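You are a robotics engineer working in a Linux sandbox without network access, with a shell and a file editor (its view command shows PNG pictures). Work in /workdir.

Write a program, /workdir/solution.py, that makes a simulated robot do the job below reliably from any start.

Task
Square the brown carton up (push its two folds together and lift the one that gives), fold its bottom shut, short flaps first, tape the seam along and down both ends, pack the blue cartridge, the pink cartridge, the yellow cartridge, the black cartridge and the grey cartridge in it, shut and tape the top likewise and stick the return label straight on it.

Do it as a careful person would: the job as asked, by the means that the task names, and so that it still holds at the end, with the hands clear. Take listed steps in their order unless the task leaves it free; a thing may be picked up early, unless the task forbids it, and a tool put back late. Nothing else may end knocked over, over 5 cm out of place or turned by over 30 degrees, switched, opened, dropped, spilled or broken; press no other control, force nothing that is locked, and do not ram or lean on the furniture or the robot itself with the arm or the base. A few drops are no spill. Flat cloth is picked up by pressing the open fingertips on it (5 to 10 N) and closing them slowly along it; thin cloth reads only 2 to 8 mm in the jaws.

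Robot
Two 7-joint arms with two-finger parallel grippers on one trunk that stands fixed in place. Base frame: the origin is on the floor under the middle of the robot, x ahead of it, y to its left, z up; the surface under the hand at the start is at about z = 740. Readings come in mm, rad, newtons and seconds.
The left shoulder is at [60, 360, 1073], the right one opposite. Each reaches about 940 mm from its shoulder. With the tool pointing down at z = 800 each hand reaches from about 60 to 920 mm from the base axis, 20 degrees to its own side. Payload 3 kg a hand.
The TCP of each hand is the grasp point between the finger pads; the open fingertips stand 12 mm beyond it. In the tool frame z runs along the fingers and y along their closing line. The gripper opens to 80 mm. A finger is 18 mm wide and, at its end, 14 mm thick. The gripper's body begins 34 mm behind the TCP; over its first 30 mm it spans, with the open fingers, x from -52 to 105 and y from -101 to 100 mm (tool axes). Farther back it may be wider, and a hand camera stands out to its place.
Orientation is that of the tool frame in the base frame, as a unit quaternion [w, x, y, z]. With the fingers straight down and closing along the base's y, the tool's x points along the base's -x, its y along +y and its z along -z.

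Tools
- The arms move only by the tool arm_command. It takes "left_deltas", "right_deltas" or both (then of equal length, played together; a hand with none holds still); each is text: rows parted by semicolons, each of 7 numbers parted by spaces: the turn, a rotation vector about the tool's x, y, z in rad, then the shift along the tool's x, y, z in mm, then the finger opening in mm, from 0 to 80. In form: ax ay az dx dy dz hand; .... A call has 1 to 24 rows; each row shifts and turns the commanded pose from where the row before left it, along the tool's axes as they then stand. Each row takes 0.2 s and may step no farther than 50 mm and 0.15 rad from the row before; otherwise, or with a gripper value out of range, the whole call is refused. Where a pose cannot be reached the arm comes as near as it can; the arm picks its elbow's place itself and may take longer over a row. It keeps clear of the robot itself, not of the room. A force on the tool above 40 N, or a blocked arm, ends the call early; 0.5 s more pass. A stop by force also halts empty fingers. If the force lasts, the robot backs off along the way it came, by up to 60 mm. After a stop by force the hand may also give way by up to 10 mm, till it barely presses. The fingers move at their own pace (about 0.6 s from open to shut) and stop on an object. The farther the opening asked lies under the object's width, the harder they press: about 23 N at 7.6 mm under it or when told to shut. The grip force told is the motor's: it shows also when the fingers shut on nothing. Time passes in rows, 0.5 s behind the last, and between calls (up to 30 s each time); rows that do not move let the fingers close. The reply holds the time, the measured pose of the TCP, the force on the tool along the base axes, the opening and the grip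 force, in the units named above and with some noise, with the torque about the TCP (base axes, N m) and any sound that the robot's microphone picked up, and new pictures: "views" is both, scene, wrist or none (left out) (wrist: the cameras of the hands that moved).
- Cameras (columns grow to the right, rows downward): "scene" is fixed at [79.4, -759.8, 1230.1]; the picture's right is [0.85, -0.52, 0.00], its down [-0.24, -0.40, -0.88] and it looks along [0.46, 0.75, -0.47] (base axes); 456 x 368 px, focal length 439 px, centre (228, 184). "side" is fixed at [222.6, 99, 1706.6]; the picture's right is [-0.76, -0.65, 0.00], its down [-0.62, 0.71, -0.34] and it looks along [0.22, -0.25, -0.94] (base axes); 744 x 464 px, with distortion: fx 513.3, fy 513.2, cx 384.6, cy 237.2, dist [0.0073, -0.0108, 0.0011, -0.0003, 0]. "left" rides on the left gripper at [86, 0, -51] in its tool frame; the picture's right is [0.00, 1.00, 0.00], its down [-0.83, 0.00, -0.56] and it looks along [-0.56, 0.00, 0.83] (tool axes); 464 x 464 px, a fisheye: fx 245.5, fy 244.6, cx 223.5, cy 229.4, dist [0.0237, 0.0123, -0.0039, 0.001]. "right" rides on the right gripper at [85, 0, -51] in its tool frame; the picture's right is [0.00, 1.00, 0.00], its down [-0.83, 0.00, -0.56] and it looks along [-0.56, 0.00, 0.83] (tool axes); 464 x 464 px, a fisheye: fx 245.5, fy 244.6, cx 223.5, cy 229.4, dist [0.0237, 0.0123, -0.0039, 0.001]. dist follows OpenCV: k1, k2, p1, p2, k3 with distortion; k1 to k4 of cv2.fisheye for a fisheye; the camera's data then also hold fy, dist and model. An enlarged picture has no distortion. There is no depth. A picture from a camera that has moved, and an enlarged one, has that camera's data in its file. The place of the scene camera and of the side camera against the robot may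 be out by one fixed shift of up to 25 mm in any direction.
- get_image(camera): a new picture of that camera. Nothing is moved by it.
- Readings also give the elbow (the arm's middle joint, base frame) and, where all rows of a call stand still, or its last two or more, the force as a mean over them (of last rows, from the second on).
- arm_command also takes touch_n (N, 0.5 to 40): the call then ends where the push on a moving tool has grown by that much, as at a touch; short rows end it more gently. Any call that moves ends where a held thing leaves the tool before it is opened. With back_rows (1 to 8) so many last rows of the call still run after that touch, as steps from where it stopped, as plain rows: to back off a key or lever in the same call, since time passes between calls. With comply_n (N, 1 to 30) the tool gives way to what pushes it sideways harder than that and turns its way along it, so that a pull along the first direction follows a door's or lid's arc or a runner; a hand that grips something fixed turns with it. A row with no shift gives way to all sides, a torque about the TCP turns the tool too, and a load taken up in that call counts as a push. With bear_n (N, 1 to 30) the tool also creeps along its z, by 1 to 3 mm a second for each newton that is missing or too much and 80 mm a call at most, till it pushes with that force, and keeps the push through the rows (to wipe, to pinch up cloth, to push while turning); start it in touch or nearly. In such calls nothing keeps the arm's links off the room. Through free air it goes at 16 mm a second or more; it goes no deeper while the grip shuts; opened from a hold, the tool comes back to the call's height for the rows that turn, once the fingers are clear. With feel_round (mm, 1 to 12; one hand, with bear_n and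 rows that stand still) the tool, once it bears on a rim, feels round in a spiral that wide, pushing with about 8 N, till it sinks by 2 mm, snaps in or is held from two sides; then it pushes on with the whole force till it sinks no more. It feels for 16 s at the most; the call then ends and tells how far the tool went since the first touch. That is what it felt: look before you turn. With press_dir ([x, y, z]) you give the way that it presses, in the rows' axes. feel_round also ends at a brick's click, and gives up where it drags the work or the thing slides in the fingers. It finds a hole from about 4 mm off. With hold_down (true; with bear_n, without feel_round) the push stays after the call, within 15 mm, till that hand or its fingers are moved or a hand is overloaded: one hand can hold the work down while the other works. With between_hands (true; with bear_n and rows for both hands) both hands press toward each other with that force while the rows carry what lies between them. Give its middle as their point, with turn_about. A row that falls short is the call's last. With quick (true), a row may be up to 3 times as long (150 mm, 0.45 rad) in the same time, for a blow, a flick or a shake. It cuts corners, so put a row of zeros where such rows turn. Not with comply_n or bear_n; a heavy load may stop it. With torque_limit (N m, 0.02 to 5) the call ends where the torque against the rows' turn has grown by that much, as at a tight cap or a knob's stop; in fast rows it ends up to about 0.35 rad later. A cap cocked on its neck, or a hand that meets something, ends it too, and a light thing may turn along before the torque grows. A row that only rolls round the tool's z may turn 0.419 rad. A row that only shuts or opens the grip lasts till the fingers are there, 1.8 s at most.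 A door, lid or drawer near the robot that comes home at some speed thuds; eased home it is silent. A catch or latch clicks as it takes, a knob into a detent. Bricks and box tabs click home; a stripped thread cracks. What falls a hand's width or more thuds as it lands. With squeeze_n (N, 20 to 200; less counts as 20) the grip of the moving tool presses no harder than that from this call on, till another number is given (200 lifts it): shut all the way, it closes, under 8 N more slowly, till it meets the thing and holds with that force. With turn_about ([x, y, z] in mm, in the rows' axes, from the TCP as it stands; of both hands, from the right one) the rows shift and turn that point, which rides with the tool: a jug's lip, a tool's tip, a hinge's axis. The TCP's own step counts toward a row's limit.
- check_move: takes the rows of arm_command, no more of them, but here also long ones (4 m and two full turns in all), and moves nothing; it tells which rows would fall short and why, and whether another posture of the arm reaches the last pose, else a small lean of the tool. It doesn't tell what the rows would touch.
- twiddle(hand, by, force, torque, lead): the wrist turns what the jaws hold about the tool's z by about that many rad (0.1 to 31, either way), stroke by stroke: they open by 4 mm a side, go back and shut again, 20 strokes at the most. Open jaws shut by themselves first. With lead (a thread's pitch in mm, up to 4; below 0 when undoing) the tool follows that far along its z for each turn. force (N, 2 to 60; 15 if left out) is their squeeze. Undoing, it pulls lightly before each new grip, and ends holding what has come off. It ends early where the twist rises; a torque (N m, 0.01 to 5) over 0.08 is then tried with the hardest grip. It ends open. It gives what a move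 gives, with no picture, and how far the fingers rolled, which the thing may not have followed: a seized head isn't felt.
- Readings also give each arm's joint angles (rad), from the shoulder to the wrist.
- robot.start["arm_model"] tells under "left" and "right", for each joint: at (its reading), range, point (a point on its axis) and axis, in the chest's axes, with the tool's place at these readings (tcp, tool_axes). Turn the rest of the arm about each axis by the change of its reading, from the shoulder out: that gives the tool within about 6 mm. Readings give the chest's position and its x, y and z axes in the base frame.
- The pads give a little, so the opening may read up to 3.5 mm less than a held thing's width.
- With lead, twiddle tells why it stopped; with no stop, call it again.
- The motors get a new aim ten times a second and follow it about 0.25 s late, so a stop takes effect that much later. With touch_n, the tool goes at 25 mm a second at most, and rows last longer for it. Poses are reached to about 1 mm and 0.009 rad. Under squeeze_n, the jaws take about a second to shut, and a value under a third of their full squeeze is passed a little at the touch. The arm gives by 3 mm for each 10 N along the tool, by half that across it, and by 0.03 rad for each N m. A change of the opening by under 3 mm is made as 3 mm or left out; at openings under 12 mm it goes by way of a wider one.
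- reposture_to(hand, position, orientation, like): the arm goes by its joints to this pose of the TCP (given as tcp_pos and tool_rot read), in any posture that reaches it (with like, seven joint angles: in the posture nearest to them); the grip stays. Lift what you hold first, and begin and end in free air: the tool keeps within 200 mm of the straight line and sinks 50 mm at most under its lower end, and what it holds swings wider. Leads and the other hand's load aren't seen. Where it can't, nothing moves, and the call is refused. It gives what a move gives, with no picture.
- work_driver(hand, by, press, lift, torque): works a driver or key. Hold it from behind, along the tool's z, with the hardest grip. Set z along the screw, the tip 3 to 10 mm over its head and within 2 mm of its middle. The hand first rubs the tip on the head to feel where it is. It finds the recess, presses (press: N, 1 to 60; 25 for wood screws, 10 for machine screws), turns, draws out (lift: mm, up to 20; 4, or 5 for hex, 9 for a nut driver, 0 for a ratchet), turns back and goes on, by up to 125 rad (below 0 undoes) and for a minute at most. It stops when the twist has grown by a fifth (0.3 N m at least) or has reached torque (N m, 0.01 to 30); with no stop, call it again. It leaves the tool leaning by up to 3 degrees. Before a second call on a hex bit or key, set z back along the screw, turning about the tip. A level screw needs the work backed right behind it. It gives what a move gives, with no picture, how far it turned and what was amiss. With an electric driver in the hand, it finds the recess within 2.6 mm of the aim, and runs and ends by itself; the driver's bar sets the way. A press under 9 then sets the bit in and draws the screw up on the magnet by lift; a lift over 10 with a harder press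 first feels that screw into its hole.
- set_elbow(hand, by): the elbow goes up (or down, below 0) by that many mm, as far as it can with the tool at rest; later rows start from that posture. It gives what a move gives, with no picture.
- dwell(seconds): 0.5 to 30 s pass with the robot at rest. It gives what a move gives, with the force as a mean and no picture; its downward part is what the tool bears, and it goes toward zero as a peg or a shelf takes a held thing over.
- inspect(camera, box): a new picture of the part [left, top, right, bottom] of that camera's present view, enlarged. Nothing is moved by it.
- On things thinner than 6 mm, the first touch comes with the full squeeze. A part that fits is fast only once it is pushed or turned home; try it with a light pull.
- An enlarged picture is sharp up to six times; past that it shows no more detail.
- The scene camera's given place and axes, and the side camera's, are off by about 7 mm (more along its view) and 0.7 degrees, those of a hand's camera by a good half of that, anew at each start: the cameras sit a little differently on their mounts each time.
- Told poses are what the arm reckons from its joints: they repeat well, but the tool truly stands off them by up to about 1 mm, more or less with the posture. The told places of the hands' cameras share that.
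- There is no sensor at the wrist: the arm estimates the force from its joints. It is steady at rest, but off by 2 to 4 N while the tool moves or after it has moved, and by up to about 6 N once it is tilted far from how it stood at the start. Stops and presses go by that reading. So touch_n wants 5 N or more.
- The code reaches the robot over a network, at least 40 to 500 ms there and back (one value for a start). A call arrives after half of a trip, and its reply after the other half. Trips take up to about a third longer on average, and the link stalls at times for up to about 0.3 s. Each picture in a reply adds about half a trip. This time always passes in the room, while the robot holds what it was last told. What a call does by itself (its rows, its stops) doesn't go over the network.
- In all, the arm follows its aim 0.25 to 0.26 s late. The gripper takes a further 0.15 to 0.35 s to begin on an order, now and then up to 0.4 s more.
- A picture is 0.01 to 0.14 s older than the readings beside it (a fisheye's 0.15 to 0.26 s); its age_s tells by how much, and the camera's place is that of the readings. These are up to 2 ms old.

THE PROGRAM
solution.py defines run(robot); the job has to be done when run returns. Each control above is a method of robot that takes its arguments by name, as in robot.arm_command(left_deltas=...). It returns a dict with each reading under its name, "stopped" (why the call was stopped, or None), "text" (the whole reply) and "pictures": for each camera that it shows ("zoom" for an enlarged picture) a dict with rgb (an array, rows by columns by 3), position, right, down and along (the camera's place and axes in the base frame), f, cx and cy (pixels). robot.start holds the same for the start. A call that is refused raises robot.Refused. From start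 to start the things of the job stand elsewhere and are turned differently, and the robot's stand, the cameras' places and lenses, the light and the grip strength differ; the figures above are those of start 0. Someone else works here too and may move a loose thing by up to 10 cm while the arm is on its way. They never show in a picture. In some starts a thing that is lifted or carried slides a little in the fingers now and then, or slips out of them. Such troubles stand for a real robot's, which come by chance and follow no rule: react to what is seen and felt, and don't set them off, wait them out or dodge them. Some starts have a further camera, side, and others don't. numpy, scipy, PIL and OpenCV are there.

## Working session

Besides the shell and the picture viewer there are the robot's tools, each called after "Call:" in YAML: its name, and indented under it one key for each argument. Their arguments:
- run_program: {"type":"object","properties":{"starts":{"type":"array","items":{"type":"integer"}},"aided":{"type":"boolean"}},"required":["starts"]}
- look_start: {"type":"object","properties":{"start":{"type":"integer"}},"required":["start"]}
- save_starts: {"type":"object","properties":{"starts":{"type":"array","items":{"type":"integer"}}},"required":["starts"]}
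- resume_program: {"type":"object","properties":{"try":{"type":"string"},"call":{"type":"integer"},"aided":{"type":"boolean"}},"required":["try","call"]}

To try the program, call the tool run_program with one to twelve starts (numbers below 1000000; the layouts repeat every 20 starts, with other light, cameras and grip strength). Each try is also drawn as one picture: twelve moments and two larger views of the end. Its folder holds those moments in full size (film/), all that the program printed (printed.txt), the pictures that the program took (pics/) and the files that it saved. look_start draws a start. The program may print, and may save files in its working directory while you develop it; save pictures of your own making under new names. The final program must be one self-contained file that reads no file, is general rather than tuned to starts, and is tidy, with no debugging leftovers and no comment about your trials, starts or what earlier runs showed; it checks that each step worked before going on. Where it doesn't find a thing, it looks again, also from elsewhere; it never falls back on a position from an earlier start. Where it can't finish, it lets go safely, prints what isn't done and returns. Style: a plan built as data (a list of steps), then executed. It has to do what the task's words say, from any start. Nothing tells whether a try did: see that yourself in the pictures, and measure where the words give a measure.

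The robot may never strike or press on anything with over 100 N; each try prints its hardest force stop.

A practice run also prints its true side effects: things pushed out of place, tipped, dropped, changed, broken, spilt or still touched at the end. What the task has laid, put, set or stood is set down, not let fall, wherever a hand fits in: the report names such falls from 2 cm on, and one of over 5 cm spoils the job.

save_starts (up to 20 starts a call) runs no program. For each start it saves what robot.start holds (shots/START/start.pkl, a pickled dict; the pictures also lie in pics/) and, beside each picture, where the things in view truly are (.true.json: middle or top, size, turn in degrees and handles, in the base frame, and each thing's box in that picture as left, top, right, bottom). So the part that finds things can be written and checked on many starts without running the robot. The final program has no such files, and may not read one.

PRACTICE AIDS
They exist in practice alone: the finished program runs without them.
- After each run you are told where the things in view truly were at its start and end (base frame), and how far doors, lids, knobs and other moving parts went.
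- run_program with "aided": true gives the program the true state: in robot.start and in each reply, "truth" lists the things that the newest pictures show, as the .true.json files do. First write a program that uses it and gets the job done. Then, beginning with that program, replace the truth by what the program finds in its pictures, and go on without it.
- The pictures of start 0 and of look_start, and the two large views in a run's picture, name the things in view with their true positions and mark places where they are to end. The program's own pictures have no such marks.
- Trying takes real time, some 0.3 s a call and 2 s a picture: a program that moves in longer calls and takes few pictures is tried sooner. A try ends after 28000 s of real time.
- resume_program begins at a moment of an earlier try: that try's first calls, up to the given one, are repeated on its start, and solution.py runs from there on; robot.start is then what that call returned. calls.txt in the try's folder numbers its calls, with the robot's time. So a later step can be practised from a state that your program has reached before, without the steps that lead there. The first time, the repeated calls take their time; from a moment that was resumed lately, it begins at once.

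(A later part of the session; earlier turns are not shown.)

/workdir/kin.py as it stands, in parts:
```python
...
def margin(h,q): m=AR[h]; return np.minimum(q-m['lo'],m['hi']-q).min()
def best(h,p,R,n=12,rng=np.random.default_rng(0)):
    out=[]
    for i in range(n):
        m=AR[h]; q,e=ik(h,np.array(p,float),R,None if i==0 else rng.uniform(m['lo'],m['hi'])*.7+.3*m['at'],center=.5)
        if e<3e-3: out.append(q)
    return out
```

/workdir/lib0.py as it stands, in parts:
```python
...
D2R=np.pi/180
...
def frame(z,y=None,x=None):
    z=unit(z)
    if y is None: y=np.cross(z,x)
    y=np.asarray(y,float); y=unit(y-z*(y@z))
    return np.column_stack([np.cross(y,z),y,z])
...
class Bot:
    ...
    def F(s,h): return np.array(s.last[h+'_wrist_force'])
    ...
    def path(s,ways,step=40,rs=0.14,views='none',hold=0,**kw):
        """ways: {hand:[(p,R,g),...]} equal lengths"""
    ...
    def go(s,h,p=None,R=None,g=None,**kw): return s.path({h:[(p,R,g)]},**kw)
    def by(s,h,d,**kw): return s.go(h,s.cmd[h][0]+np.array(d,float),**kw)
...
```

View /workdir/runs/018_start0/film.png

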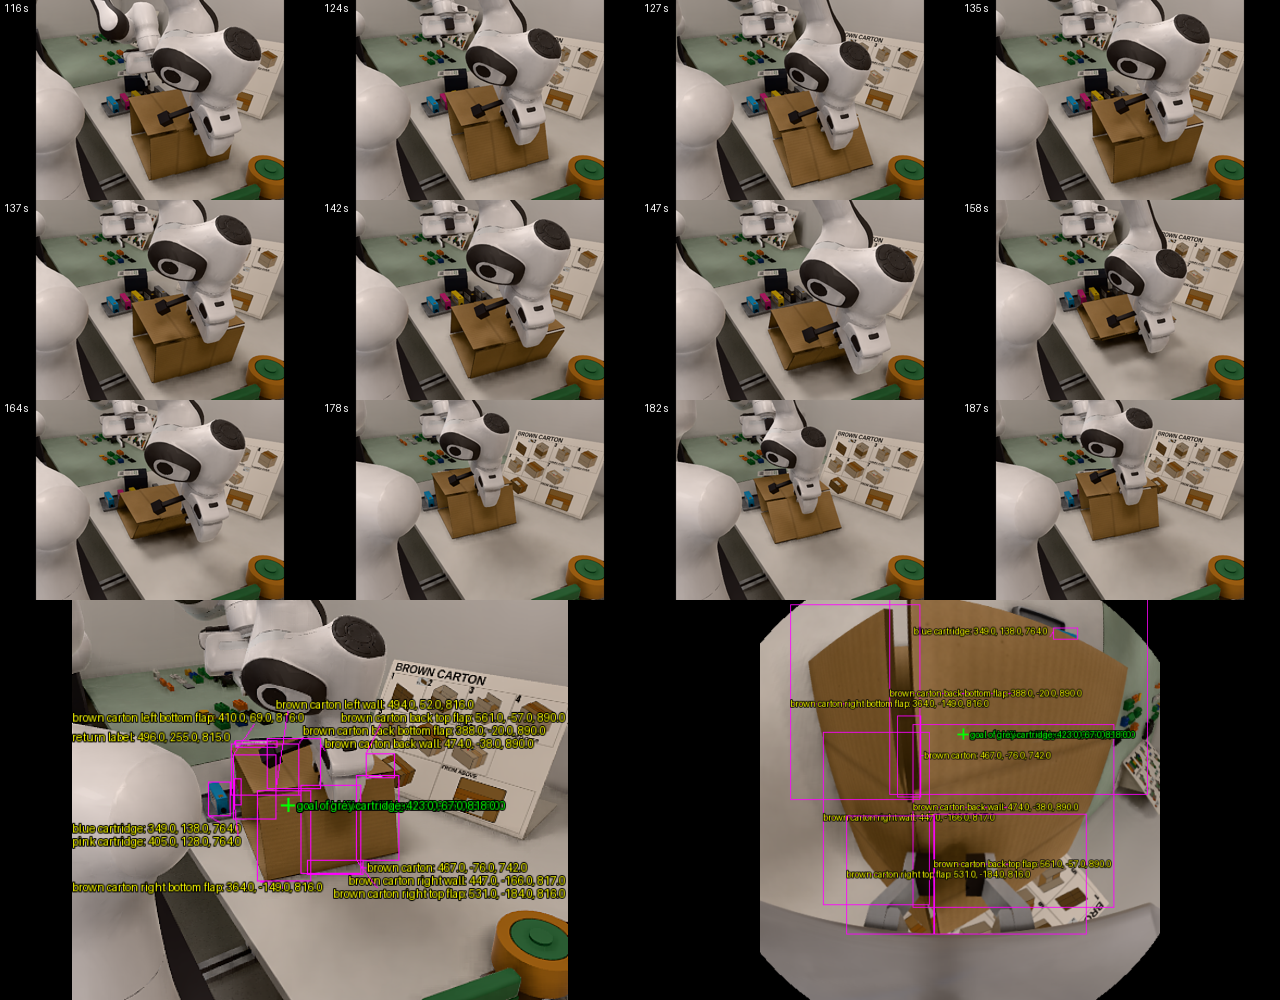

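```bash
cd /workdir
cat > /tmp/k1.py <<'E'
import sys; sys.path.insert(0,'/workdir')
exec(open('/workdir/lib0.py').read())
from kin import *
a=-102*D2R; u=np.array([np.cos(a),np.sin(a),0]); w=np.cross(Z,u); O=np.array([429,-260,740.])
for dl in (20,30,45):
  for cam in (-1,1):
    R=frame(w*np.cos(dl*D2R)-Z*np.sin(dl*D2R),x=cam*Z)
    for uu,ww in((-150,-130),(-60,-40),(60,-40),(150,-130)):
        p=O+u*uu+w*ww+Z*80
        qs=best('left',p,R)
        print(dl,cam,p,len(qs),max([margin('left',q) for q in qs] or [0]).__round__(2))
E
python3 /tmp/k1.py
```

```text
20 -1 [333.  -86.2 820. ] 10 0.32
20 -1 [ 402.3 -193.   820. ] 11 0.15
20 -1 [ 377.4 -310.4  820. ] 7 0.19
20 -1 [ 270.7 -379.7  820. ] 6 0.2
20 1 [333.  -86.2 820. ] 7 0.67
20 1 [ 402.3 -193.   820. ] 7 0.96
20 1 [ 377.4 -310.4  820. ] 6 0.82
20 1 [ 270.7 -379.7  820. ] 7 0.67
30 -1 [333.  -86.2 820. ] 10 0.4
30 -1 [ 402.3 -193.   820. ] 8 0.37
30 -1 [ 377.4 -310.4  820. ] 7 0.39
30 -1 [ 270.7 -379.7  820. ] 4 0.21
30 1 [333.  -86.2 820. ] 9 0.71
30 1 [ 402.3 -193.   820. ] 9 0.99
30 1 [ 377.4 -310.4  820. ] 3 0.5
30 1 [ 270.7 -379.7  820. ] 8 0.74
45 -1 [333.  -86.2 820. ] 10 0.52
45 -1 [ 402.3 -193.   820. ] 9 0.6
45 -1 [ 377.4 -310.4  820. ] 9 0.57
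45 -1 [ 270.7 -379.7  820. ] 9 0.46
45 1 [333.  -86.2 820. ] 11 0.7
45 1 [ 402.3 -193.   820. ] 10 1.08
45 1 [ 377.4 -310.4  820. ] 5 0.88
45 1 [ 270.7 -379.7  820. ] 8 0.74
```

```bash
cd /workdir && cat > exp7.py <<'E'
def run(robot):
    b=Bot(robot); b.grip={'left':50.,'right':16.}
    a=-102*D2R; u=np.array([np.cos(a),np.sin(a),0]); w=np.cross(Z,u)
    O=np.array([429,-260,740.]); P=lambda uu,ww,z:O+u*uu+w*ww+Z*z
    R=frame(w*np.cos(30*D2R)-Z*np.sin(30*D2R),x=-Z)
    T=lambda uu,ww,z:P(uu,ww,z)-R[:,2]*12
    b.verbose=False
    def tr(): 
        r=robot.get_image(camera='scene'); r2=robot.get_image(camera='left'); th={t['name'].replace('brown carton ',''):t for t in r['truth']+r2['truth']}
        print(b.F('left'),th['brown carton']['centre'] if 'brown carton' in th else '',{''.join(w[:2] if i==0 else w[0] for i,w in enumerate(n.split())):t['now'] for n,t in th.items() if 'now' in t and ('bottom' in n or n=='right wall')})
    b.go('left',T(-200,-170,220),R,0)
    b.go('left',T(-50,-190,125))
    b.go('left',T(-50,-112,130),step=15)
    for mx in (20,45,75):
        b.path({'left':[(T(-50,-51-60*np.cos(t*D2R)-8*np.sin(t*D2R),145+60*np.sin(t*D2R)),) for t in np.arange(0,mx+1,5)]},step=10,hold=1); tr()
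        b.path({'left':[(T(-50,-51-60*np.cos(t*D2R)-8*np.sin(t*D2R),145+60*np.sin(t*D2R)),) for t in np.arange(mx,-11,-5)]},step=10,hold=1); tr()
    b.go('left',T(-50,-170,110)); b.go('left',T(-150,-170,85)); b.go('left',T(-135,-100,85))
    def arc(t,r=50): return T(-108+r*np.sin(t*D2R)-15*max(0,np.cos(t*D2R))+10*np.sin(t*D2R)*0,-47-r*np.cos(t*D2R)-6*np.sin(t*D2R),85)
    for mx in (45,90,120):
        b.path({'left':[(arc(t),) for t in np.arange(0,mx+1,7.5)]},step=10,hold=1); tr()
        b.path({'left':[(arc(t),) for t in np.arange(mx,-1,-15)]},step=10,hold=1); tr()
E
cat lib0.py exp7.py > solution.py
```

```text
(no output)
```

Call:
resume_program:
  try: "016_start0"
  call: 44
  aided: true

```text
start 0: the program ran to its end; ended at 178 s after 42 calls; force stops 0; side effects: none; picture: runs/019_start0/film.png
truly, at the start (base frame, mm): brown carton middle [444.0, -182.0, 742.0], turned -102.0 degrees; blue cartridge middle [345.0, 84.0, 764.0], turned -92.0 degrees; brown carton inside top [400.0, -173.0, 818.0], turned -102.0 degrees; pink cartridge middle [400.0, 80.0, 764.0], turned -97.0 degrees; yellow cartridge middle [456.0, 77.0, 764.0], turned -93.0 degrees; black cartridge middle [512.0, 73.0, 764.0], turned -91.0 degrees; grey cartridge middle [568.0, 69.0, 764.0], turned -96.0 degrees; return label middle [496.0, 255.0, 815.0], turned -115.0 degrees; label feeder middle [526.0, 241.0, 777.0], turned -115.0 degrees; brown carton left top flap middle [534.0, -165.0, 748.0], turned to 0.0 degrees (shut 90.0, open 0.0); brown carton front top flap middle [531.0, -200.0, 742.0], turned to 0.0 degrees (shut 90.0, open 0.0); brown carton left wall middle [451.0, -148.0, 748.0], turned to 2.0 degrees (shut 90.0, open 0.0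); brown carton back top flap middle [501.0, -347.0, 751.0], turned to 0.0 degrees (shut 90.0, open 0.0); brown carton back wall middle [414.0, -329.0, 751.0], turned to 178.0 degrees (shut 90.0, open 0.0); brown carton right top flap middle [490.0, -381.0, 744.0], turned to -0.0 degrees (shut 90.0, open 0.0); brown carton left bottom flap middle [368.0, -131.0, 748.0], turned to 0.0 degrees (shut 90.0, open 0.0)
truly, at the end (base frame, mm): brown carton middle [532.0, -239.0, 742.0], turned -113.0 degrees; blue cartridge middle [345.0, 84.0, 764.0], turned -92.0 degrees; brown carton inside top [491.0, -222.0, 818.0], turned -113.0 degrees; pink cartridge middle [400.0, 80.0, 764.0], turned -97.0 degrees; yellow cartridge middle [456.0, 77.0, 764.0], turned -93.0 degrees; black cartridge middle [512.0, 73.0, 764.0], turned -91.0 degrees; grey cartridge middle [568.0, 69.0, 764.0], turned -96.0 degrees; return label middle [496.0, 255.0, 815.0], turned -115.0 degrees; brown carton back bottom flap middle [406.0, -310.0, 846.0], turned to -4.4 degrees (shut 90.0, open 0.0); brown carton back wall middle [487.0, -344.0, 843.0], turned to 139.6 degrees (shut 90.0, open 0.0); brown carton right bottom flap middle [388.0, -361.0, 791.0], turned to -0.0 degrees (shut 90.0, open 0.0); brown carton right wall middle [466.0, -394.0, 791.0], turned to 40.4 degrees (shut 90.0, open 0.0); brown carton left bottom flap middle [475.0, -156.0, 794.0], turned to 0.3 degrees (shut 90.0, open 0.0); brown carton front bottom flap middle [450.0, -204.0, 742.0], turned to 0.6 degrees (shut 90.0, open 0.0); brown carton back top flap middle [569.0, -379.0, 843.0], turned to 0.0 degrees (shut 90.0, open 0.0); brown carton right top flap middle [545.0, -427.0, 791.0], turned to 0.0 degrees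 (shut 90.0, open 0.0)
truly, parts that move: brown carton left top flap turns from 90 (shut) to 0 (open) degrees: 0 at the start, 0 to 0 on the way, 0 at the end; brown carton front top flap turns from 90 (shut) to 0 (open) degrees: 0 at the start, 0 to 0.1 on the way, 0.1 at the end; brown carton left wall turns from 90 (shut) to 0 (open) degrees: 2 at the start, 2 to 98.8 on the way, 40.4 at the end; brown carton back top flap turns from 90 (shut) to 0 (open) degrees: 0 at the start, 0 to 0 on the way, 0 at the end; brown carton back wall turns from 90 (shut) to 0 (open) degrees: 178 at the start, 81.2 to 178 on the way, 139.6 at the end; brown carton right top flap turns from 90 (shut) to 0 (open) degrees: -0 at the start, -0 to -0 on the way, 0 at the end; brown carton left bottom flap turns from 90 (shut) to 0 (open) degrees: 0 at the start, 0 to 0.3 on the way, 0.3 at the end; brown carton right wall turns from 90 (shut) to 0 (open) degrees: 33.5 at the start, 31.6 to 98.8 on the way, 40.4 at the end
[-1.4  1.7 -5.5] [431.0, -260.0, 751.0] {'babf': -12.3, 'riw': 92.6, 'lebf': 0.0, 'ribf': -0.0, 'frbf': 0.6}
[-2.3  1.2  0.7] [431.0, -259.0, 742.0] {'babf': -1.3, 'riw': 87.6, 'lebf': 0.0, 'ribf': -0.0}
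[-4.7  5.  -5.3] [440.0, -260.0, 764.0] {'babf': -13.6, 'riw': 97.8, 'lebf': 0.0, 'ribf': -0.0}
[-0.9  2.   0.5] [438.0, -255.0, 742.0] {'babf': -1.3, 'riw': 85.4, 'lebf': 0.0, 'ribf': -0.0, 'frbf': 0.6}
[-4.2  9.6 -2.7] [464.0, -258.0, 776.0] {'babf': -16.8, 'riw': 98.8, 'lebf': 0.0, 'ribf': -0.0}
[-1.   1.7 -0.2] [461.0, -179.0, 746.0] {'babf': -5.6, 'riw': 54.4, 'ribf': -0.0, 'lebf': 0.0, 'frbf': 0.6}
[-1.3  2.3 -1.1] [481.0, -202.0, 742.0] {'lebf': 0.3, 'frbf': 0.6, 'babf': -4.4, 'riw': 42.5, 'ribf': -0.0}
[ 0.   0.1 -0.6] [481.0, -202.0, 742.0] {'lebf': 0.3, 'babf': -4.4, 'riw': 42.5, 'frbf': 0.6, 'ribf': -0.0}
[-1.1  2.2 -1.3] [510.0, -229.0, 742.0] {'babf': -4.4, 'lebf': 0.3, 'frbf': 0.6, 'ribf': -0.0, 'riw': 40.6}
[-1.2  0.7 -0.6] [510.0, -229.0, 742.0] {'babf': -4.4, 'ribf': -0.0, 'lebf': 0.3, 'riw': 40.6, 'frbf': 0.6}
[-1.6  1.5 -1.1] [532.0, -239.0, 742.0] {'babf': -4.4, 'lebf': 0.3, 'frbf': 0.6, 'ribf': -0.0, 'riw': 40.4}
[-1.7  0.1 -0.6] [532.0, -239.0, 742.0] {'babf': -4.4, 'ribf': -0.0, 'riw': 40.4, 'lebf': 0.3, 'frbf': 0.6}
```

```bash
cd /workdir && cat > exp7.py <<'E'
def run(robot):
    b=Bot(robot); b.grip={'left':50.,'right':16.}
    a=-102*D2R; u=np.array([np.cos(a),np.sin(a),0]); w=np.cross(Z,u)
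    O=np.array([429,-260,740.]); P=lambda uu,ww,z:O+u*uu+w*ww+Z*z
    R=frame(w*np.cos(30*D2R)-Z*np.sin(30*D2R),x=-Z)
    T=lambda uu,ww,z:P(uu,ww,z)-R[:,2]*12
    b.by('right',-Z*5-u*4,step=2,hold=2)
    b.verbose=False
    def tr(): 
        r=robot.get_image(camera='scene'); th={t['name'].replace('brown carton ',''):t for t in r['truth']}
        print(b.F('left'),th['brown carton']['centre'] if 'brown carton' in th else '',{''.join(w[:2] if i==0 else w[0] for i,w in enumerate(n.split())):t['now'] for n,t in th.items() if 'now' in t and ('bottom' in n or n=='right wall')})
    b.go('left',T(-200,-170,220),R,0)
    b.go('left',T(-150,-170,85)); b.go('left',T(-135,-105,85))
    def arc(t,r=58): return T(-108+r*np.sin(t*D2R)-15*max(0,np.cos(t*D2R)),-47-r*np.cos(t*D2R)-6*np.sin(t*D2R),85)
    for mx in (15,30,45,60):
        b.path({'left':[(arc(t),) for t in np.arange(0,mx+1,7.5)]},step=10,hold=2); tr()
        b.path({'left':[(arc(t),) for t in np.arange(mx,-1,-7.5)]},step=10,hold=2); tr()
    b.go('left',T(-150,-190,85)); b.go('left',T(-20,-190,180)); b.go('left',T(-20,-112,175))
    def arc2(t,r=60): return T(-20,-51-r*np.cos(t*D2R)-7*np.sin(t*D2R),153+8*np.cos(t*D2R)-r*np.sin(t*D2R))
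    for mx in (15,30,45):
        b.path({'left':[(arc2(t),) for t in np.arange(0,mx+1,7.5)]},step=10,hold=2); tr()
        b.path({'left':[(arc2(t),) for t in np.arange(mx,-1,-7.5)]},step=10,hold=2); tr()
E
cat lib0.py exp7.py > solution.py
```

```text
(no output)
```

Call:
resume_program:
  try: "016_start0"
  call: 44
  aided: true

```text
start 0: the program ran to its end; ended at 164 s after 35 calls; force stops 5, the hardest at 56 N; side effects: return carton right is still touched; return carton back bottom is still touched; picture: runs/020_start0/film.png
truly, at the start (base frame, mm): brown carton middle [444.0, -182.0, 742.0], turned -102.0 degrees; blue cartridge middle [345.0, 84.0, 764.0], turned -92.0 degrees; brown carton inside top [400.0, -173.0, 818.0], turned -102.0 degrees; pink cartridge middle [400.0, 80.0, 764.0], turned -97.0 degrees; yellow cartridge middle [456.0, 77.0, 764.0], turned -93.0 degrees; black cartridge middle [512.0, 73.0, 764.0], turned -91.0 degrees; grey cartridge middle [568.0, 69.0, 764.0], turned -96.0 degrees; return label middle [496.0, 255.0, 815.0], turned -115.0 degrees; label feeder middle [526.0, 241.0, 777.0], turned -115.0 degrees; brown carton left top flap middle [534.0, -165.0, 748.0], turned to 0.0 degrees (shut 90.0, open 0.0); brown carton front top flap middle [531.0, -200.0, 742.0], turned to 0.0 degrees (shut 90.0, open 0.0); brown carton left wall middle [451.0, -148.0, 748.0], turned to 2.0 degrees (shut 90.0, open 0.0); brown carton back top flap middle [501.0, -347.0, 751.0], turned to 0.0 degrees (shut 90.0, open 0.0); brown carton back wall middle [414.0, -329.0, 751.0], turned to 178.0 degrees (shut 90.0, open 0.0); brown carton right top flap middle [490.0, -381.0, 744.0], turned to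 -0.0 degrees (shut 90.0, open 0.0); brown carton left bottom flap middle [368.0, -131.0, 748.0], turned to 0.0 degrees (shut 90.0, open 0.0)
truly, at the end (base frame, mm): brown carton middle [439.0, -242.0, 743.0], turned -103.0 degrees; blue cartridge middle [345.0, 84.0, 764.0], turned -92.0 degrees; pink cartridge middle [400.0, 80.0, 764.0], turned -97.0 degrees; yellow cartridge middle [456.0, 77.0, 764.0], turned -93.0 degrees; black cartridge middle [512.0, 73.0, 764.0], turned -91.0 degrees; grey cartridge middle [568.0, 69.0, 764.0], turned -96.0 degrees; return label middle [496.0, 255.0, 815.0], turned -115.0 degrees; brown carton back bottom flap middle [349.0, -251.0, 890.0], turned to 8.0 degrees (shut 90.0, open 0.0); brown carton right wall middle [411.0, -366.0, 818.0], turned to 78.9 degrees (shut 90.0, open 0.0); brown carton back wall middle [435.0, -271.0, 894.0], turned to 101.1 degrees (shut 90.0, open 0.0); brown carton right bottom flap middle [329.0, -346.0, 820.0], turned to -0.0 degrees (shut 90.0, open 0.0); brown carton right top flap middle [494.0, -385.0, 816.0], turned to 0.0 degrees (shut 90.0, open 0.0); brown carton left bottom flap middle [380.0, -146.0, 817.0], turned to 26.8 degrees (shut 90.0, open 0.0); brown carton back top flap middle [522.0, -291.0, 892.0], turned to 0.0 degrees (shut 90.0, open 0.0); brown carton front bottom flap middle [352.0, -222.0, 743.0], turned to -2.8 degrees (shut 90.0, open 0.0); brown carton left wall middle [463.0, -148.0, 819.0], turned to 78.9 degrees (shut 90.0, open 0.0)
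truly, parts that move: brown carton left top flap turns from 90 (shut) to 0 (open) degrees: 0 at the start, 0 to 0 on the way, 0 at the end; brown carton front top flap turns from 90 (shut) to 0 (open) degrees: 0 at the start, 0 to 0.2 on the way, 0.2 at the end; brown carton left wall turns from 90 (shut) to 0 (open) degrees: 2 at the start, 2 to 89.5 on the way, 78.9 at the end; brown carton back top flap turns from 90 (shut) to 0 (open) degrees: 0 at the start, 0 to 0 on the way, 0 at the end; brown carton back wall turns from 90 (shut) to 0 (open) degrees: 178 at the start, 90.5 to 178 on the way, 101.1 at the end; brown carton right top flap turns from 90 (shut) to 0 (open) degrees: -0 at the start, -0 to -0 on the way, 0 at the end; brown carton left bottom flap turns from 90 (shut) to 0 (open) degrees: 0 at the start, 0 to 54.2 on the way, 26.8 at the end; brown carton right wall turns from 90 (shut) to 0 (open) degrees: 87.8 at the start, 78.9 to 89.5 on the way, 78.9 at the end
, 'frbf': 0.6}
[ 0.  -0.2 -1. ] [429.0, -260.0, 742.0] {'lebf': 13.3, 'riw': 89.5, 'ribf': -0.0, 'babf': 1.5, 'frbf': 0.6}
[-5.9 13.3  1. ] [431.0, -260.0, 742.0] {'lebf': 43.5, 'riw': 88.1, 'babf': 5.2, 'ribf': -0.0, 'frbf': 0.6}
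[-0.6  0.5 -0.3] [431.0, -260.0, 742.0] {'lebf': 19.9, 'riw': 89.3, 'ribf': -0.0, 'babf': 1.5, 'frbf': 0.6}
[-9.4 16.7  1. ] [435.0, -260.0, 742.0] {'lebf': 54.2, 'riw': 87.5, 'babf': 7.8, 'frbf': 0.6, 'ribf': -0.0}
[-1.5  2.3 -0.3] [435.0, -260.0, 742.0] {'lebf': 26.6, 'riw': 88.9, 'ribf': -0.0, 'babf': 1.6, 'frbf': 0.6}
l [ 312.2 -216.9  904.4] e [-2.4 -1.7 13.2] F [-2.4  2.5 29.5] g 0.0 
[-2.4  2.5 29.5] [434.0, -260.0, 742.0] {'babf': 3.9, 'riw': 87.9, 'ribf': -0.0, 'lebf': 26.8, 'frbf': 0.9}
l [ 312.6 -217.5  903.5] e [-1.8 -2.3 -3.5] F [0.4 2.4 0.6] g 7.3 stopped in row 2 (left hand): the force on the tool passed its limit at 47 N (the readings are from after the stop); the commanded pose is now the measured one
[0.4 2.4 0.6] [437.0, -245.0, 742.0] {'babf': 5.9, 'riw': 83.0, 'ribf': -0.0, 'lebf': 26.7, 'frbf': -0.7}
l [ 313.7 -218.   902.5] e [-5.2 -1.9 26.6] er [-1.2 -1.2 -0.1] F [-2.2  0.9  5.3] g 0.0 stopped in row 6 (left hand): the force on the tool passed its limit at 56 N (the readings are from after the stop); the commanded pose is now the measured one
[-2.2  0.9  5.3] [438.0, -245.0, 742.0] {'babf': 6.7, 'riw': 81.7, 'ribf': -0.0, 'lebf': 26.8, 'frbf': -1.3}
l [ 313.5 -219.6  902.3] e [-0.9 -4.4 -4.7] er [-1.  -1.1 -0.1] F [-2.9  3.9  3.2] g 0.1 stopped in row 4 (left hand): the force on the tool passed its limit at 46 N (the readings are from after the stop); the commanded pose is now the measured one
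[-2.9  3.9  3.2] [438.0, -245.0, 742.0] {'babf': 7.0, 'riw': 81.1, 'ribf': -0.0, 'lebf': 26.8, 'frbf': -1.7}
l [ 313.6 -218.1  901.7] e [-13.2  -0.3  39.5] er [-1.1 -1.3 -0.2] F [-1.8  3.2  4.9] g 0.0 stopped in row 6 (left hand): the force on the tool passed its limit at 46 N (the readings are from after the stop); the commanded pose is now the measured one
[-1.8  3.2  4.9] [438.0, -243.0, 743.0] {'babf': 7.4, 'riw': 80.1, 'ribf': -0.0, 'lebf': 26.8, 'frbf': -2.2}
l [ 313.6 -221.2  901.1] e [-0.8 -6.  -5.9] er [-0.7 -0.9 -0.2] F [-2.7  2.5  5.9] g 0.0 stopped in row 4 (left hand): the force on the tool passed its limit at 51 N (the readings are from after the stop); the commanded pose is now the measured one
[-2.7  2.5  5.9] [439.0, -242.0, 743.0] {'babf': 8.0, 'riw': 78.9, 'ribf': -0.0, 'lebf': 26.8, 'frbf': -2.8}
```

```bash
cd /workdir && head -8 runs/020_start0/printed.txt | cut -c1-220; ls runs/020_start0/film runs/020_start0/pics | head -50
```

```text
r [ 404.9 -369.4  901.6] e [-0.  -0.   4.6] F [-6.8  0.2 31.3] g 20.2 
[ 1.   5.9 -1.6] [429.0, -260.0, 742.0] {'lebf': 15.7, 'riw': 89.2, 'ribf': -0.0, 'babf': 0.0, 'frbf': 0.6}
[-1.2  2.8 -0.9] [429.0, -260.0, 742.0] {'lebf': 5.8, 'riw': 89.4, 'ribf': -0.0, 'babf': 0.0, 'frbf': 0.6}
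[-1.  10.   0.6] [429.0, -260.0, 742.0] {'lebf': 31.5, 'riw': 88.8, 'ribf': -0.0, 'babf': 3.6, 'frbf': 0.6}
[ 0.  -0.2 -1. ] [429.0, -260.0, 742.0] {'lebf': 13.3, 'riw': 89.5, 'ribf': -0.0, 'babf': 1.5, 'frbf': 0.6}
[-5.9 13.3  1. ] [431.0, -260.0, 742.0] {'lebf': 43.5, 'riw': 88.1, 'babf': 5.2, 'ribf': -0.0, 'frbf': 0.6}
[-0.6  0.5 -0.3] [431.0, -260.0, 742.0] {'lebf': 19.9, 'riw': 89.3, 'ribf': -0.0, 'babf': 1.5, 'frbf': 0.6}
[-9.4 16.7  1. ] [435.0, -260.0, 742.0] {'lebf': 54.2, 'riw': 87.5, 'babf': 7.8, 'frbf': 0.6, 'ribf': -0.0}
runs/020_start0/film:
00_113s.png
01_123s.png
02_130s.png
03_132s.png
04_138s.png
05_141s.png
06_148s.png
07_155s.png
08_158s.png
09_160s.png
10_164s.png
11_164s.png

runs/020_start0/pics:
070_scene.json
070_scene.png
072_scene.json
072_scene.png
074_scene.json
074_scene.png
076_scene.json
076_scene.png
078_scene.json
078_scene.png
080_scene.json
080_scene.png
082_scene.json
082_scene.png
084_scene.json
084_scene.png
089_scene.json
089_scene.png
091_scene.json
091_scene.png
093_scene.json
093_scene.png
095_scene.json
095_scene.png
097_scene.json
097_scene.png
099_scene.json
099_scene.png
```

View /workdir/runs/020_start0/film.png

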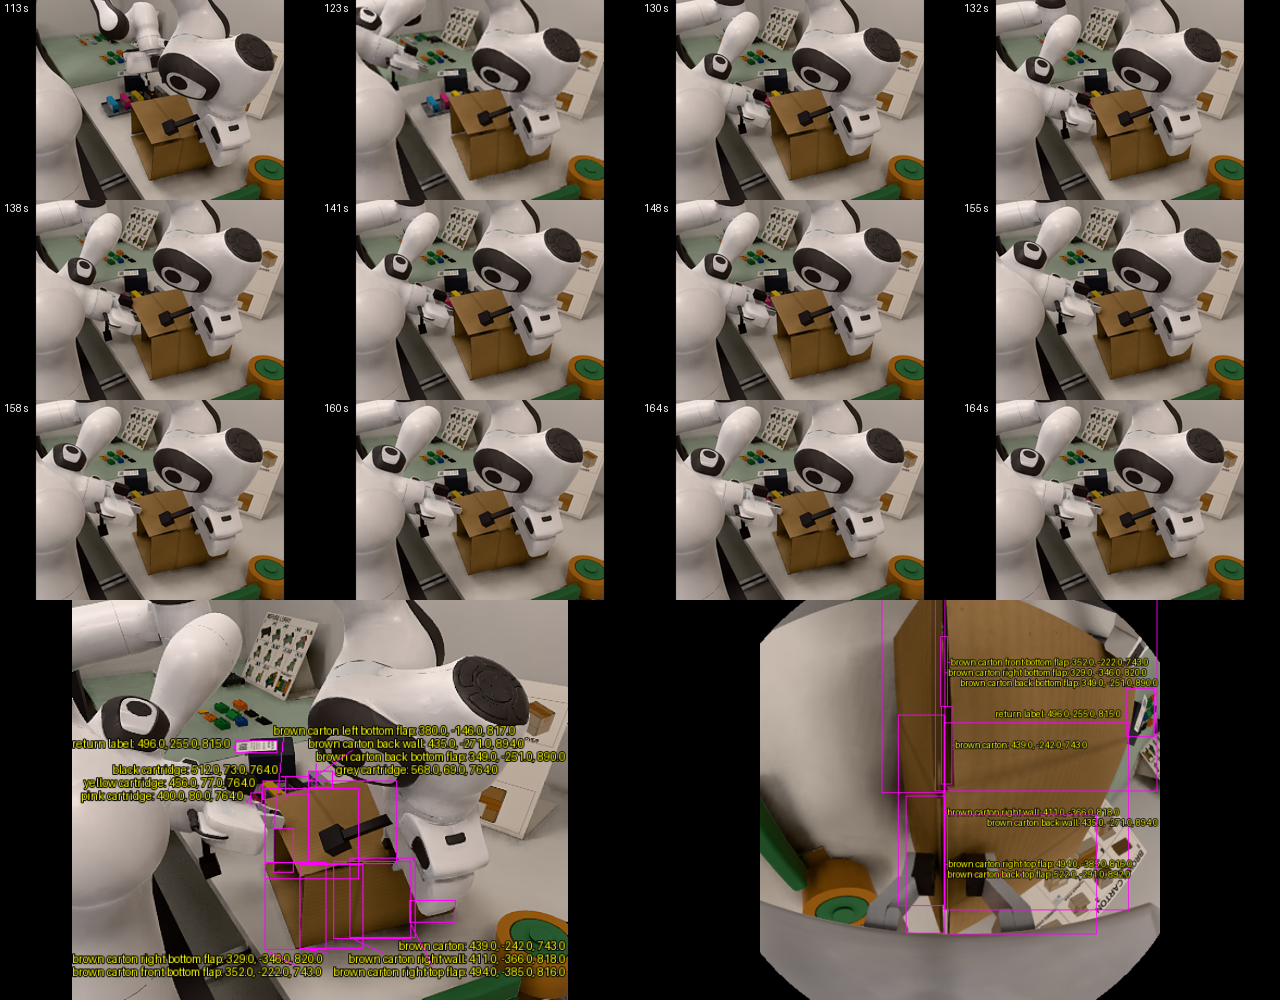

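```bash
cd /workdir
cat >> lib0.py <<'E'
def tip(p,R,x=0,y=0,z=12): return p-R@np.array([x,y,z])
def tr(robot,b=None,cams=('scene',),which=''):
    th={}
    for c in cams: th.update({t['name'].replace('brown carton ',''):t for t in robot.get_image(camera=c)['truth']})
    c=th.get('brown carton',{})
    ab=lambda n:''.join(w[:2] if i==0 else w[0] for i,w in enumerate(n.split()))
    print(*([b.F('left'),b.F('right')] if b else []),c.get('centre'),c.get('yaw'),c.get('tilt'),' '.join('%s=%.1f'%(ab(n),t['now']) for n,t in sorted(th.items()) if 'now' in t and (n in('right wall','left wall') or 'flap' in n and (which in n or abs(t['now'])>2))))
    return th
E
cat > exp8.py <<'E'
def run(robot):
    b=Bot(robot); b.grip={'left':50.,'right':16.}
    a=-102*D2R; u=np.array([np.cos(a),np.sin(a),0]); w=np.cross(Z,u)
    O=np.array([429,-260,740.]); P=lambda uu,ww,z:O+u*uu+w*ww+Z*z
    g=16; e=60*D2R
    RV=frame(-(u*np.cos(e)+Z*np.sin(e)),x=-w); up=np.sign(RV[:,1]@(-u))
    def V(th,pre):
        t=th*D2R; r=150-pre
        uc=110+r*np.cos(t)+3.5/np.tan(t/2); zc=7+r*np.sin(t)
        d=g/np.sin(e) if th<60 else g*np.sin(e)+g*np.cos(e)/np.tan(t)
        return tip(P(uc-d,0,zc),RV,0,up*g/2,12),RV,g
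    b.verbose=False
    for seq in ([(90,4),(100,3),(110,2)],[(120,1),(130,0)],[(120,1),(110,2)],[(100,3),(90,4)]):
        b.path({'right':[V(*x) for x in seq]},step=5,hold=2); th=tr(robot,b,which='x')
    R=frame(w*np.cos(5*D2R)-Z*np.sin(5*D2R),x=-u)
    b.verbose=True
    b.go('left',P(-120,-200,300),R,40)
    b.go('left',P(-30,-170,156))
    b.go('left',P(-30,-114,155),step=10); b.go('left',g=0,hold=4); tr(robot,b,which='x')
    b.by('right',Z*15,step=2); b.by('right',Z*100+u*200); tr(robot,b,which='x')
    ways=[]
    for ph in np.arange(0,91,7.5):
        c,s=np.cos(ph*D2R),np.sin(ph*D2R)
        ways.append((P(-30-40*ph/90,-114+184*(1-c),10+240*s+150*c),frame(w*c-Z*s,x=-u)))
    b.path({'left':ways},step=25,rs=0.1); tr(robot,b,which='x')
    b.by('left',-Z*20,step=3,touch_n=6); tr(robot,b,which='x')
    b.go('left',g=30,hold=3); b.by('left',Z*80); tr(robot,b,cams=('scene','side','left'),which='x')
E
cat lib0.py exp8.py > solution.py
```

```text
(no output)
```

Call:
resume_program:
  try: "016_start0"
  call: 44
  aided: true

```text
start 0: the program ran to its end; ended at 159 s after 26 calls; force stops 0; side effects: none; picture: runs/021_start0/film.png
truly, at the start (base frame, mm): brown carton middle [444.0, -182.0, 742.0], turned -102.0 degrees; blue cartridge middle [345.0, 84.0, 764.0], turned -92.0 degrees; brown carton inside top [400.0, -173.0, 818.0], turned -102.0 degrees; pink cartridge middle [400.0, 80.0, 764.0], turned -97.0 degrees; yellow cartridge middle [456.0, 77.0, 764.0], turned -93.0 degrees; black cartridge middle [512.0, 73.0, 764.0], turned -91.0 degrees; grey cartridge middle [568.0, 69.0, 764.0], turned -96.0 degrees; return label middle [496.0, 255.0, 815.0], turned -115.0 degrees; label feeder middle [526.0, 241.0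, 777.0], turned -115.0 degrees; brown carton left top flap middle [534.0, -165.0, 748.0], turned to 0.0 degrees (shut 90.0, open 0.0); brown carton front top flap middle [531.0, -200.0, 742.0], turned to 0.0 degrees (shut 90.0, open 0.0); brown carton left wall middle [451.0, -148.0, 748.0], turned to 2.0 degrees (shut 90.0, open 0.0); brown carton back top flap middle [501.0, -347.0, 751.0], turned to 0.0 degrees (shut 90.0, open 0.0); brown carton back wall middle [414.0, -329.0, 751.0], turned to 178.0 degrees (shut 90.0, open 0.0); brown carton right top flap middle [490.0, -381.0, 744.0], turned to -0.0 degrees (shut 90.0, open 0.0); brown carton left bottom flap middle [368.0, -131.0, 748.0], turned to 0.0 degrees (shut 90.0, open 0.0)
truly, at the end (base frame, mm): brown carton middle [363.0, -175.0, 866.0], turned -102.0 degrees; blue cartridge middle [345.0, 84.0, 764.0], turned -92.0 degrees; brown carton inside top [438.0, -191.0, 911.0], turned -102.0 degrees; pink cartridge middle [400.0, 80.0, 764.0], turned -97.0 degrees; yellow cartridge middle [456.0, 77.0, 764.0], turned -93.0 degrees; black cartridge middle [512.0, 73.0, 764.0], turned -91.0 degrees; grey cartridge middle [568.0, 69.0, 764.0], turned -96.0 degrees; return label middle [496.0, 255.0, 815.0], turned -115.0 degrees; brown carton back bottom flap middle [508.0, -226.0, 955.0], turned to -0.0 degrees (shut 90.0, open 0.0); brown carton left bottom flap middle [460.0, -91.0, 951.0], turned to 0.0 degrees (shut 90.0, open 0.0); brown carton right bottom flap middle [412.0, -310.0, 951.0], turned to -0.0 degrees (shut 90.0, open 0.0); brown carton front bottom flap middle [364.0, -175.0, 955.0], turned to 0.6 degrees (shut 90.0, open 0.0); brown carton back wall middle [508.0, -226.0, 866.0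], turned to 97.8 degrees (shut 90.0, open 0.0); brown carton left wall middle [460.0, -91.0, 866.0], turned to 82.2 degrees (shut 90.0, open 0.0); brown carton right wall middle [412.0, -310.0, 866.0], turned to 82.2 degrees (shut 90.0, open 0.0); brown carton back top flap middle [508.0, -226.0, 778.0], turned to 0.1 degrees (shut 90.0, open 0.0)
truly, parts that move: brown carton left top flap turns from 90 (shut) to 0 (open) degrees: 0 at the start, 0 to 0 on the way, 0 at the end; brown carton front top flap turns from 90 (shut) to 0 (open) degrees: 0 at the start, 0 to 0.2 on the way, 0.2 at the end; brown carton left wall turns from 90 (shut) to 0 (open) degrees: 2 at the start, 2 to 133.7 on the way, 82.2 at the end; brown carton back top flap turns from 90 (shut) to 0 (open) degrees: 0 at the start, 0 to 0.1 on the way, 0.1 at the end; brown carton back wall turns from 90 (shut) to 0 (open) degrees: 178 at the start, 46.3 to 178 on the way, 97.8 at the end; brown carton right top flap turns from 90 (shut) to 0 (open) degrees: -0 at the start, -0 to -0 on the way, 0 at the end; brown carton left bottom flap turns from 90 (shut) to 0 (open) degrees: 0 at the start, 0 to 0 on the way, 0 at the end; brown carton right wall turns from 90 (shut) to 0 (open) degrees: 87.8 at the start, 82.2 to 133.7 on the way, 82.2 at the end
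[-2.  -0.1  0.8] [ 1.8  5.4 18.7] [429.0, -260.0, 742.0] -102.0 0 lew=110.8 riw=110.8
[-2.1  1.2  0.3] [-1.2 -0.4  0. ] [427.0, -264.0, 742.0] -102.0 0 lew=133.7 riw=133.7
[-0.8  1.5 -0.1] [2.  0.8 1.2] [426.0, -272.0, 742.0] -102.0 0 lew=117.4 riw=117.4
[-0.1  1.6  0.3] [-2.3  5.7 20.6] [425.0, -277.0, 742.0] -102.0 0 lew=99.9 riw=99.9
l [ 258.6 -100.2 1040.1] e [0.3 0.8 0.1] F [ 0.1  1.3 -0.7] g 40.0 
l [ 269.1 -194.2  895.8] e [ 0.1  1.1 -0.2] F [-0.6  2.7 -1.1] g 40.0 
l [ 323.6 -206.   894.7] e [-0.1  1.  -0.3] F [-0.1  1.6 -1. ] g 40.0 
l [ 323.3 -206.6  896.2] e [-0.4  0.4  1.2] F [-1.5  3.2  2.8] g 3.4 
[-1.5  3.2  2.8] [-0.3  3.4 21. ] [426.0, -277.0, 742.0] -102.0 0 babf=-2.7 lew=100.0 riw=100.0
r [ 404.2 -368.4  907.7] e [-1.4  1.7 -6.7] F [ 1.   0.5 -0.4] g 16.3 
r [ 364.3 -564.4 1007.7] e [ 0.3  1.3 -6.7] F [ 0.7  1.  -1.3] g 16.3 
[-0.7  2.6  2.1] [ 0.7  1.  -1.3] [426.0, -278.0, 742.0] -102.0 0 babf=-2.7 lew=100.0 riw=100.0
l [ 512.8 -206.1  989.2] e [ 0.8 -0.  -0.8] F [-0.7 -0.2 -0.7] g 3.3 
[-0.7 -0.2 -0.7] [ 0.3  0.  -1.1] [365.0, -178.0, 868.0] -102.0 88 lew=83.4 riw=83.4
l [ 512.8 -205.1  982.1] e [ 0.8  1.  12.1] F [-0.4  0.9  1.5] g 3.3 stopped in row 5 (left hand): the force on the tool changed by as much as was asked; the commanded pose now lies on the row's line, as far along as the tool got
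[-0.4  0.9  1.5] [ 1.2  0.1 -0.9] [363.0, -175.0, 867.0] -102.0 90 lew=82.4 riw=82.4
l [ 512.7 -205.3  981.9] e [-0.1 -0.2 -0.2] F [-0.2  1.9  0.4] g 30.3 
l [ 511.8 -205.8 1062.4] e [-1.  -0.7  0.3] F [-0.4  0.6 -0.7] g 30.3 
[-0.4  0.6 -0.7] [ 1.1  0.4 -0.3] [363.0, -175.0, 866.0] -102.0 90 lew=82.2 riw=82.2
```

```bash
cd /workdir
tail -2 runs/021_start0/calls.txt; cat > exp9.py <<'E'
def run(robot):
    b=Bot(robot); b.grip={'left':30.,'right':16.}
    a=-102*D2R; u=np.array([np.cos(a),np.sin(a),0]); w=np.cross(Z,u)
    C=np.array([436,-200.5,913.]); th=82.2*D2R
    e=w*np.sin(th)+u*np.cos(th); n=np.cross(e,Z)
    print(n@u)
    tl=25*D2R
    def pose(s,al,rho=55,back=0):
        al*=D2R; inw=-s*n
        R=frame(-Z*np.cos(tl)+inw*np.sin(tl),x=-e); sy=np.sign(R[:,1]@inw)
        H=C+s*u*110
        d=inw*np.sin(al)+Z*np.cos(al); o=-inw*np.cos(al)+Z*np.sin(al)
        p=tip(H+d*rho+o*(3.5+back),R,0,sy*54,12)
        pen=min(0,(p+R@np.array([0,sy*40,12])-H)@o-3.5-back)
        return p-o*pen,R,80
    both=lambda seq,**k:{'left':[pose(-1,*x) for x in seq],'right':[pose(1,*x) for x in seq]}
    b.verbose=False
    ww=both([(0,55,25)])
    b.path({h:[(ww[h][0][0]+Z*110,*ww[h][0][1:])] for h in ww}); b.path(ww,step=25)
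    last=0
    for mx,back in ((45,15),(70,30),(90,45),(105,55),(120,65)):
        b.path(both([(t,) for t in np.arange(last,mx,7.5)]+[(mx,)]),step=8,hold=2); tr(robot,b,which='t bottom')
        if b.last['stopped']: break
        b.path(both([(t,) for t in np.arange(mx,back,-7.5)]),step=10,hold=2); tr(robot,b,which='t bottom')
        last=back
E
cat lib0.py exp9.py > solution.py
```

```text
69 158.5 s get_image
70 158.9 s get_image
```

Call:
resume_program:
  try: "021_start0"
  call: 67
  aided: true

```text
start 0: the program ran to its end; ended at 194 s after 22 calls; force stops 0; side effects: return carton left bottom is still touched; return carton right bottom is still touched; picture: runs/022_start0/film.png
truly, at the start (base frame, mm): brown carton middle [444.0, -182.0, 742.0], turned -102.0 degrees; blue cartridge middle [345.0, 84.0, 764.0], turned -92.0 degrees; brown carton inside top [400.0, -173.0, 818.0], turned -102.0 degrees; pink cartridge middle [400.0, 80.0, 764.0], turned -97.0 degrees; yellow cartridge middle [456.0, 77.0, 764.0], turned -93.0 degrees; black cartridge middle [512.0, 73.0, 764.0], turned -91.0 degrees; grey cartridge middle [568.0, 69.0, 764.0], turned -96.0 degrees; return label middle [496.0, 255.0, 815.0], turned -115.0 degrees; label feeder middle [526.0, 241.0, 777.0], turned -115.0 degrees; brown carton left top flap middle [534.0, -165.0, 748.0], turned to 0.0 degrees (shut 90.0, open 0.0); brown carton front top flap middle [531.0, -200.0, 742.0], turned to 0.0 degrees (shut 90.0, open 0.0); brown carton left wall middle [451.0, -148.0, 748.0], turned to 2.0 degrees (shut 90.0, open 0.0); brown carton back top flap middle [501.0, -347.0, 751.0], turned to 0.0 degrees (shut 90.0, open 0.0); brown carton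 back wall middle [414.0, -329.0, 751.0], turned to 178.0 degrees (shut 90.0, open 0.0); brown carton right top flap middle [490.0, -381.0, 744.0], turned to -0.0 degrees (shut 90.0, open 0.0); brown carton left bottom flap middle [368.0, -131.0, 748.0], turned to 0.0 degrees (shut 90.0, open 0.0)
truly, at the end (base frame, mm): brown carton middle [360.0, -186.0, 866.0], turned -99.0 degrees; blue cartridge middle [345.0, 84.0, 764.0], turned -92.0 degrees; brown carton inside top [436.0, -197.0, 911.0], turned -99.0 degrees; pink cartridge middle [400.0, 80.0, 764.0], turned -97.0 degrees; yellow cartridge middle [456.0, 77.0, 764.0], turned -93.0 degrees; black cartridge middle [512.0, 73.0, 764.0], turned -91.0 degrees; grey cartridge middle [568.0, 69.0, 764.0], turned -96.0 degrees; return label middle [496.0, 255.0, 815.0], turned -115.0 degrees; brown carton right bottom flap middle [425.0, -277.0, 929.0], turned to 65.9 degrees (shut 90.0, open 0.0); brown carton left bottom flap middle [446.0, -125.0, 928.0], turned to 66.6 degrees (shut 90.0, open 0.0); brown carton left wall middle [453.0, -90.0, 866.0], turned to 87.2 degrees (shut 90.0, open 0.0); brown carton right wall middle [418.0, -312.0, 866.0], turned to 87.2 degrees (shut 90.0, open 0.0); brown carton front bottom flap middle [359.0, -185.0, 955.0], turned to -1.5 degrees (shut 90.0, open 0.0); brown carton back bottom flap middle [512.0, -217.0, 955.0], turned to -1.5 degrees (shut 90.0, open 0.0); brown carton left top flap middle [453.0, -90.0, 782.0], turned to 0.0 degrees (shut 90.0, open 0.0); brown carton right top flap middle [418.0, -311.0, 782.0], turned to 0.0 degrees (shut 90.0, open 0.0)
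truly, parts that move: brown carton left top flap turns from 90 (shut) to 0 (open) degrees: 0 at the start, 0 to 0 on the way, 0 at the end; brown carton front top flap turns from 90 (shut) to 0 (open) degrees: 0 at the start, 0 to 0.2 on the way, 0.2 at the end; brown carton left wall turns from 90 (shut) to 0 (open) degrees: 2 at the start, 2 to 133.7 on the way, 87.2 at the end; brown carton back top flap turns from 90 (shut) to 0 (open) degrees: 0 at the start, 0 to 0.1 on the way, 0.1 at the end; brown carton back wall turns from 90 (shut) to 0 (open) degrees: 178 at the start, 46.3 to 178 on the way, 92.6 at the end; brown carton right top flap turns from 90 (shut) to 0 (open) degrees: -0 at the start, -0 to -0 on the way, 0 at the end; brown carton left bottom flap turns from 90 (shut) to 0 (open) degrees: 0 at the start, 0 to 116.4 on the way, 66.6 at the end; brown carton right wall turns from 90 (shut) to 0 (open) degrees: 87.8 at the start, 82.2 to 133.7 on the way, 87.2 at the end
0.9907478404714436
[1.3 7.7 1.8] [-0.7 -6.8  0.6] [364.0, -175.0, 866.0] -102.0 90 babf=-3.1 frbf=-3.4 lebf=42.9 lew=82.9 ribf=41.0 riw=82.9
[-2.2  0.2  0.7] [-0.8 -0.4 -1.1] [363.0, -175.0, 866.0] -102.0 90 frbf=-1.5 lebf=23.2 lew=82.7 ribf=21.4 riw=82.7
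[3.5 7.2 9.8] [-4.  -6.7  6.4] [363.0, -177.0, 866.0] -102.0 90 babf=-7.2 frbf=-7.0 lebf=62.4 lew=83.9 ribf=62.8 riw=83.9
[-0.7  0.  -0.5] [ 0.5  0.5 -0.6] [361.0, -182.0, 867.0] -100.0 90 frbf=-1.5 lebf=32.7 lew=86.2 ribf=33.5 riw=86.2
[ 1.9  4.8 10.1] [-3.2 -2.2  6.8] [361.0, -184.0, 866.0] -100.0 90 frbf=-1.9 lebf=82.8 lew=87.3 ribf=82.8 riw=87.3
[-0.4  1.5  0.2] [ 0.  -0.1  0.2] [361.0, -183.0, 866.0] -100.0 90 frbf=-1.5 lebf=52.5 lew=87.3 ribf=51.2 riw=87.3
[-0.7  3.1  4.9] [ 0.5 -0.5  3.2] [361.0, -185.0, 866.0] -99.0 90 lebf=100.9 lew=87.4 ribf=100.2 riw=87.4
[-1.7  0.7 -1.3] [ 0.4 -0.9  0.1] [360.0, -185.0, 866.0] -99.0 90 frbf=-1.5 lebf=59.4 lew=87.2 ribf=59.3 riw=87.2
[-0.6  1.2  5.6] [1.7 0.9 3.7] [360.0, -187.0, 866.0] -99.0 90 frbf=-1.5 lebf=116.4 lew=87.4 ribf=114.6 riw=87.4
[-2.2  1.8  0.1] [0.9 0.2 1. ] [360.0, -186.0, 866.0] -99.0 90 frbf=-1.5 lebf=66.6 lew=87.2 ribf=65.9 riw=87.2
```

```bash
cd /workdir && tail -2 runs/022_start0/calls.txt; python3 - <<'E'
s=open('/workdir/exp9.py').read()
i=s.index("    ww=both([(0,55,25)])")
s=s[:i].replace("a=-102*D2R","a=-99*D2R").replace("[436,-200.5,913.]); th=82.2","[436,-201,913.]); th=87.2").replace("{'left':30.,'right':16.}","{'left':80.,'right':80.}")+'''    b.path(both([(t,) for t in (60,52,45,37,30)]),step=10,hold=2); tr(robot,b,which='t bottom')
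    for mx in (127,140):
        b.path(both([(t,) for t in np.arange(37,mx,7.5)]+[(mx,)]),step=8,hold=2); tr(robot,b,which='t bottom')
        b.path(both([(t,) for t in np.arange(mx,29,-7.5)]),step=10,hold=2); tr(robot,b,which='t bottom')
'''
open('/workdir/exp10.py','w').write(s)
E
cat lib0.py exp10.py > solution.py
```

```text
88 193.6 s arm_command
89 193.8 s get_image
```

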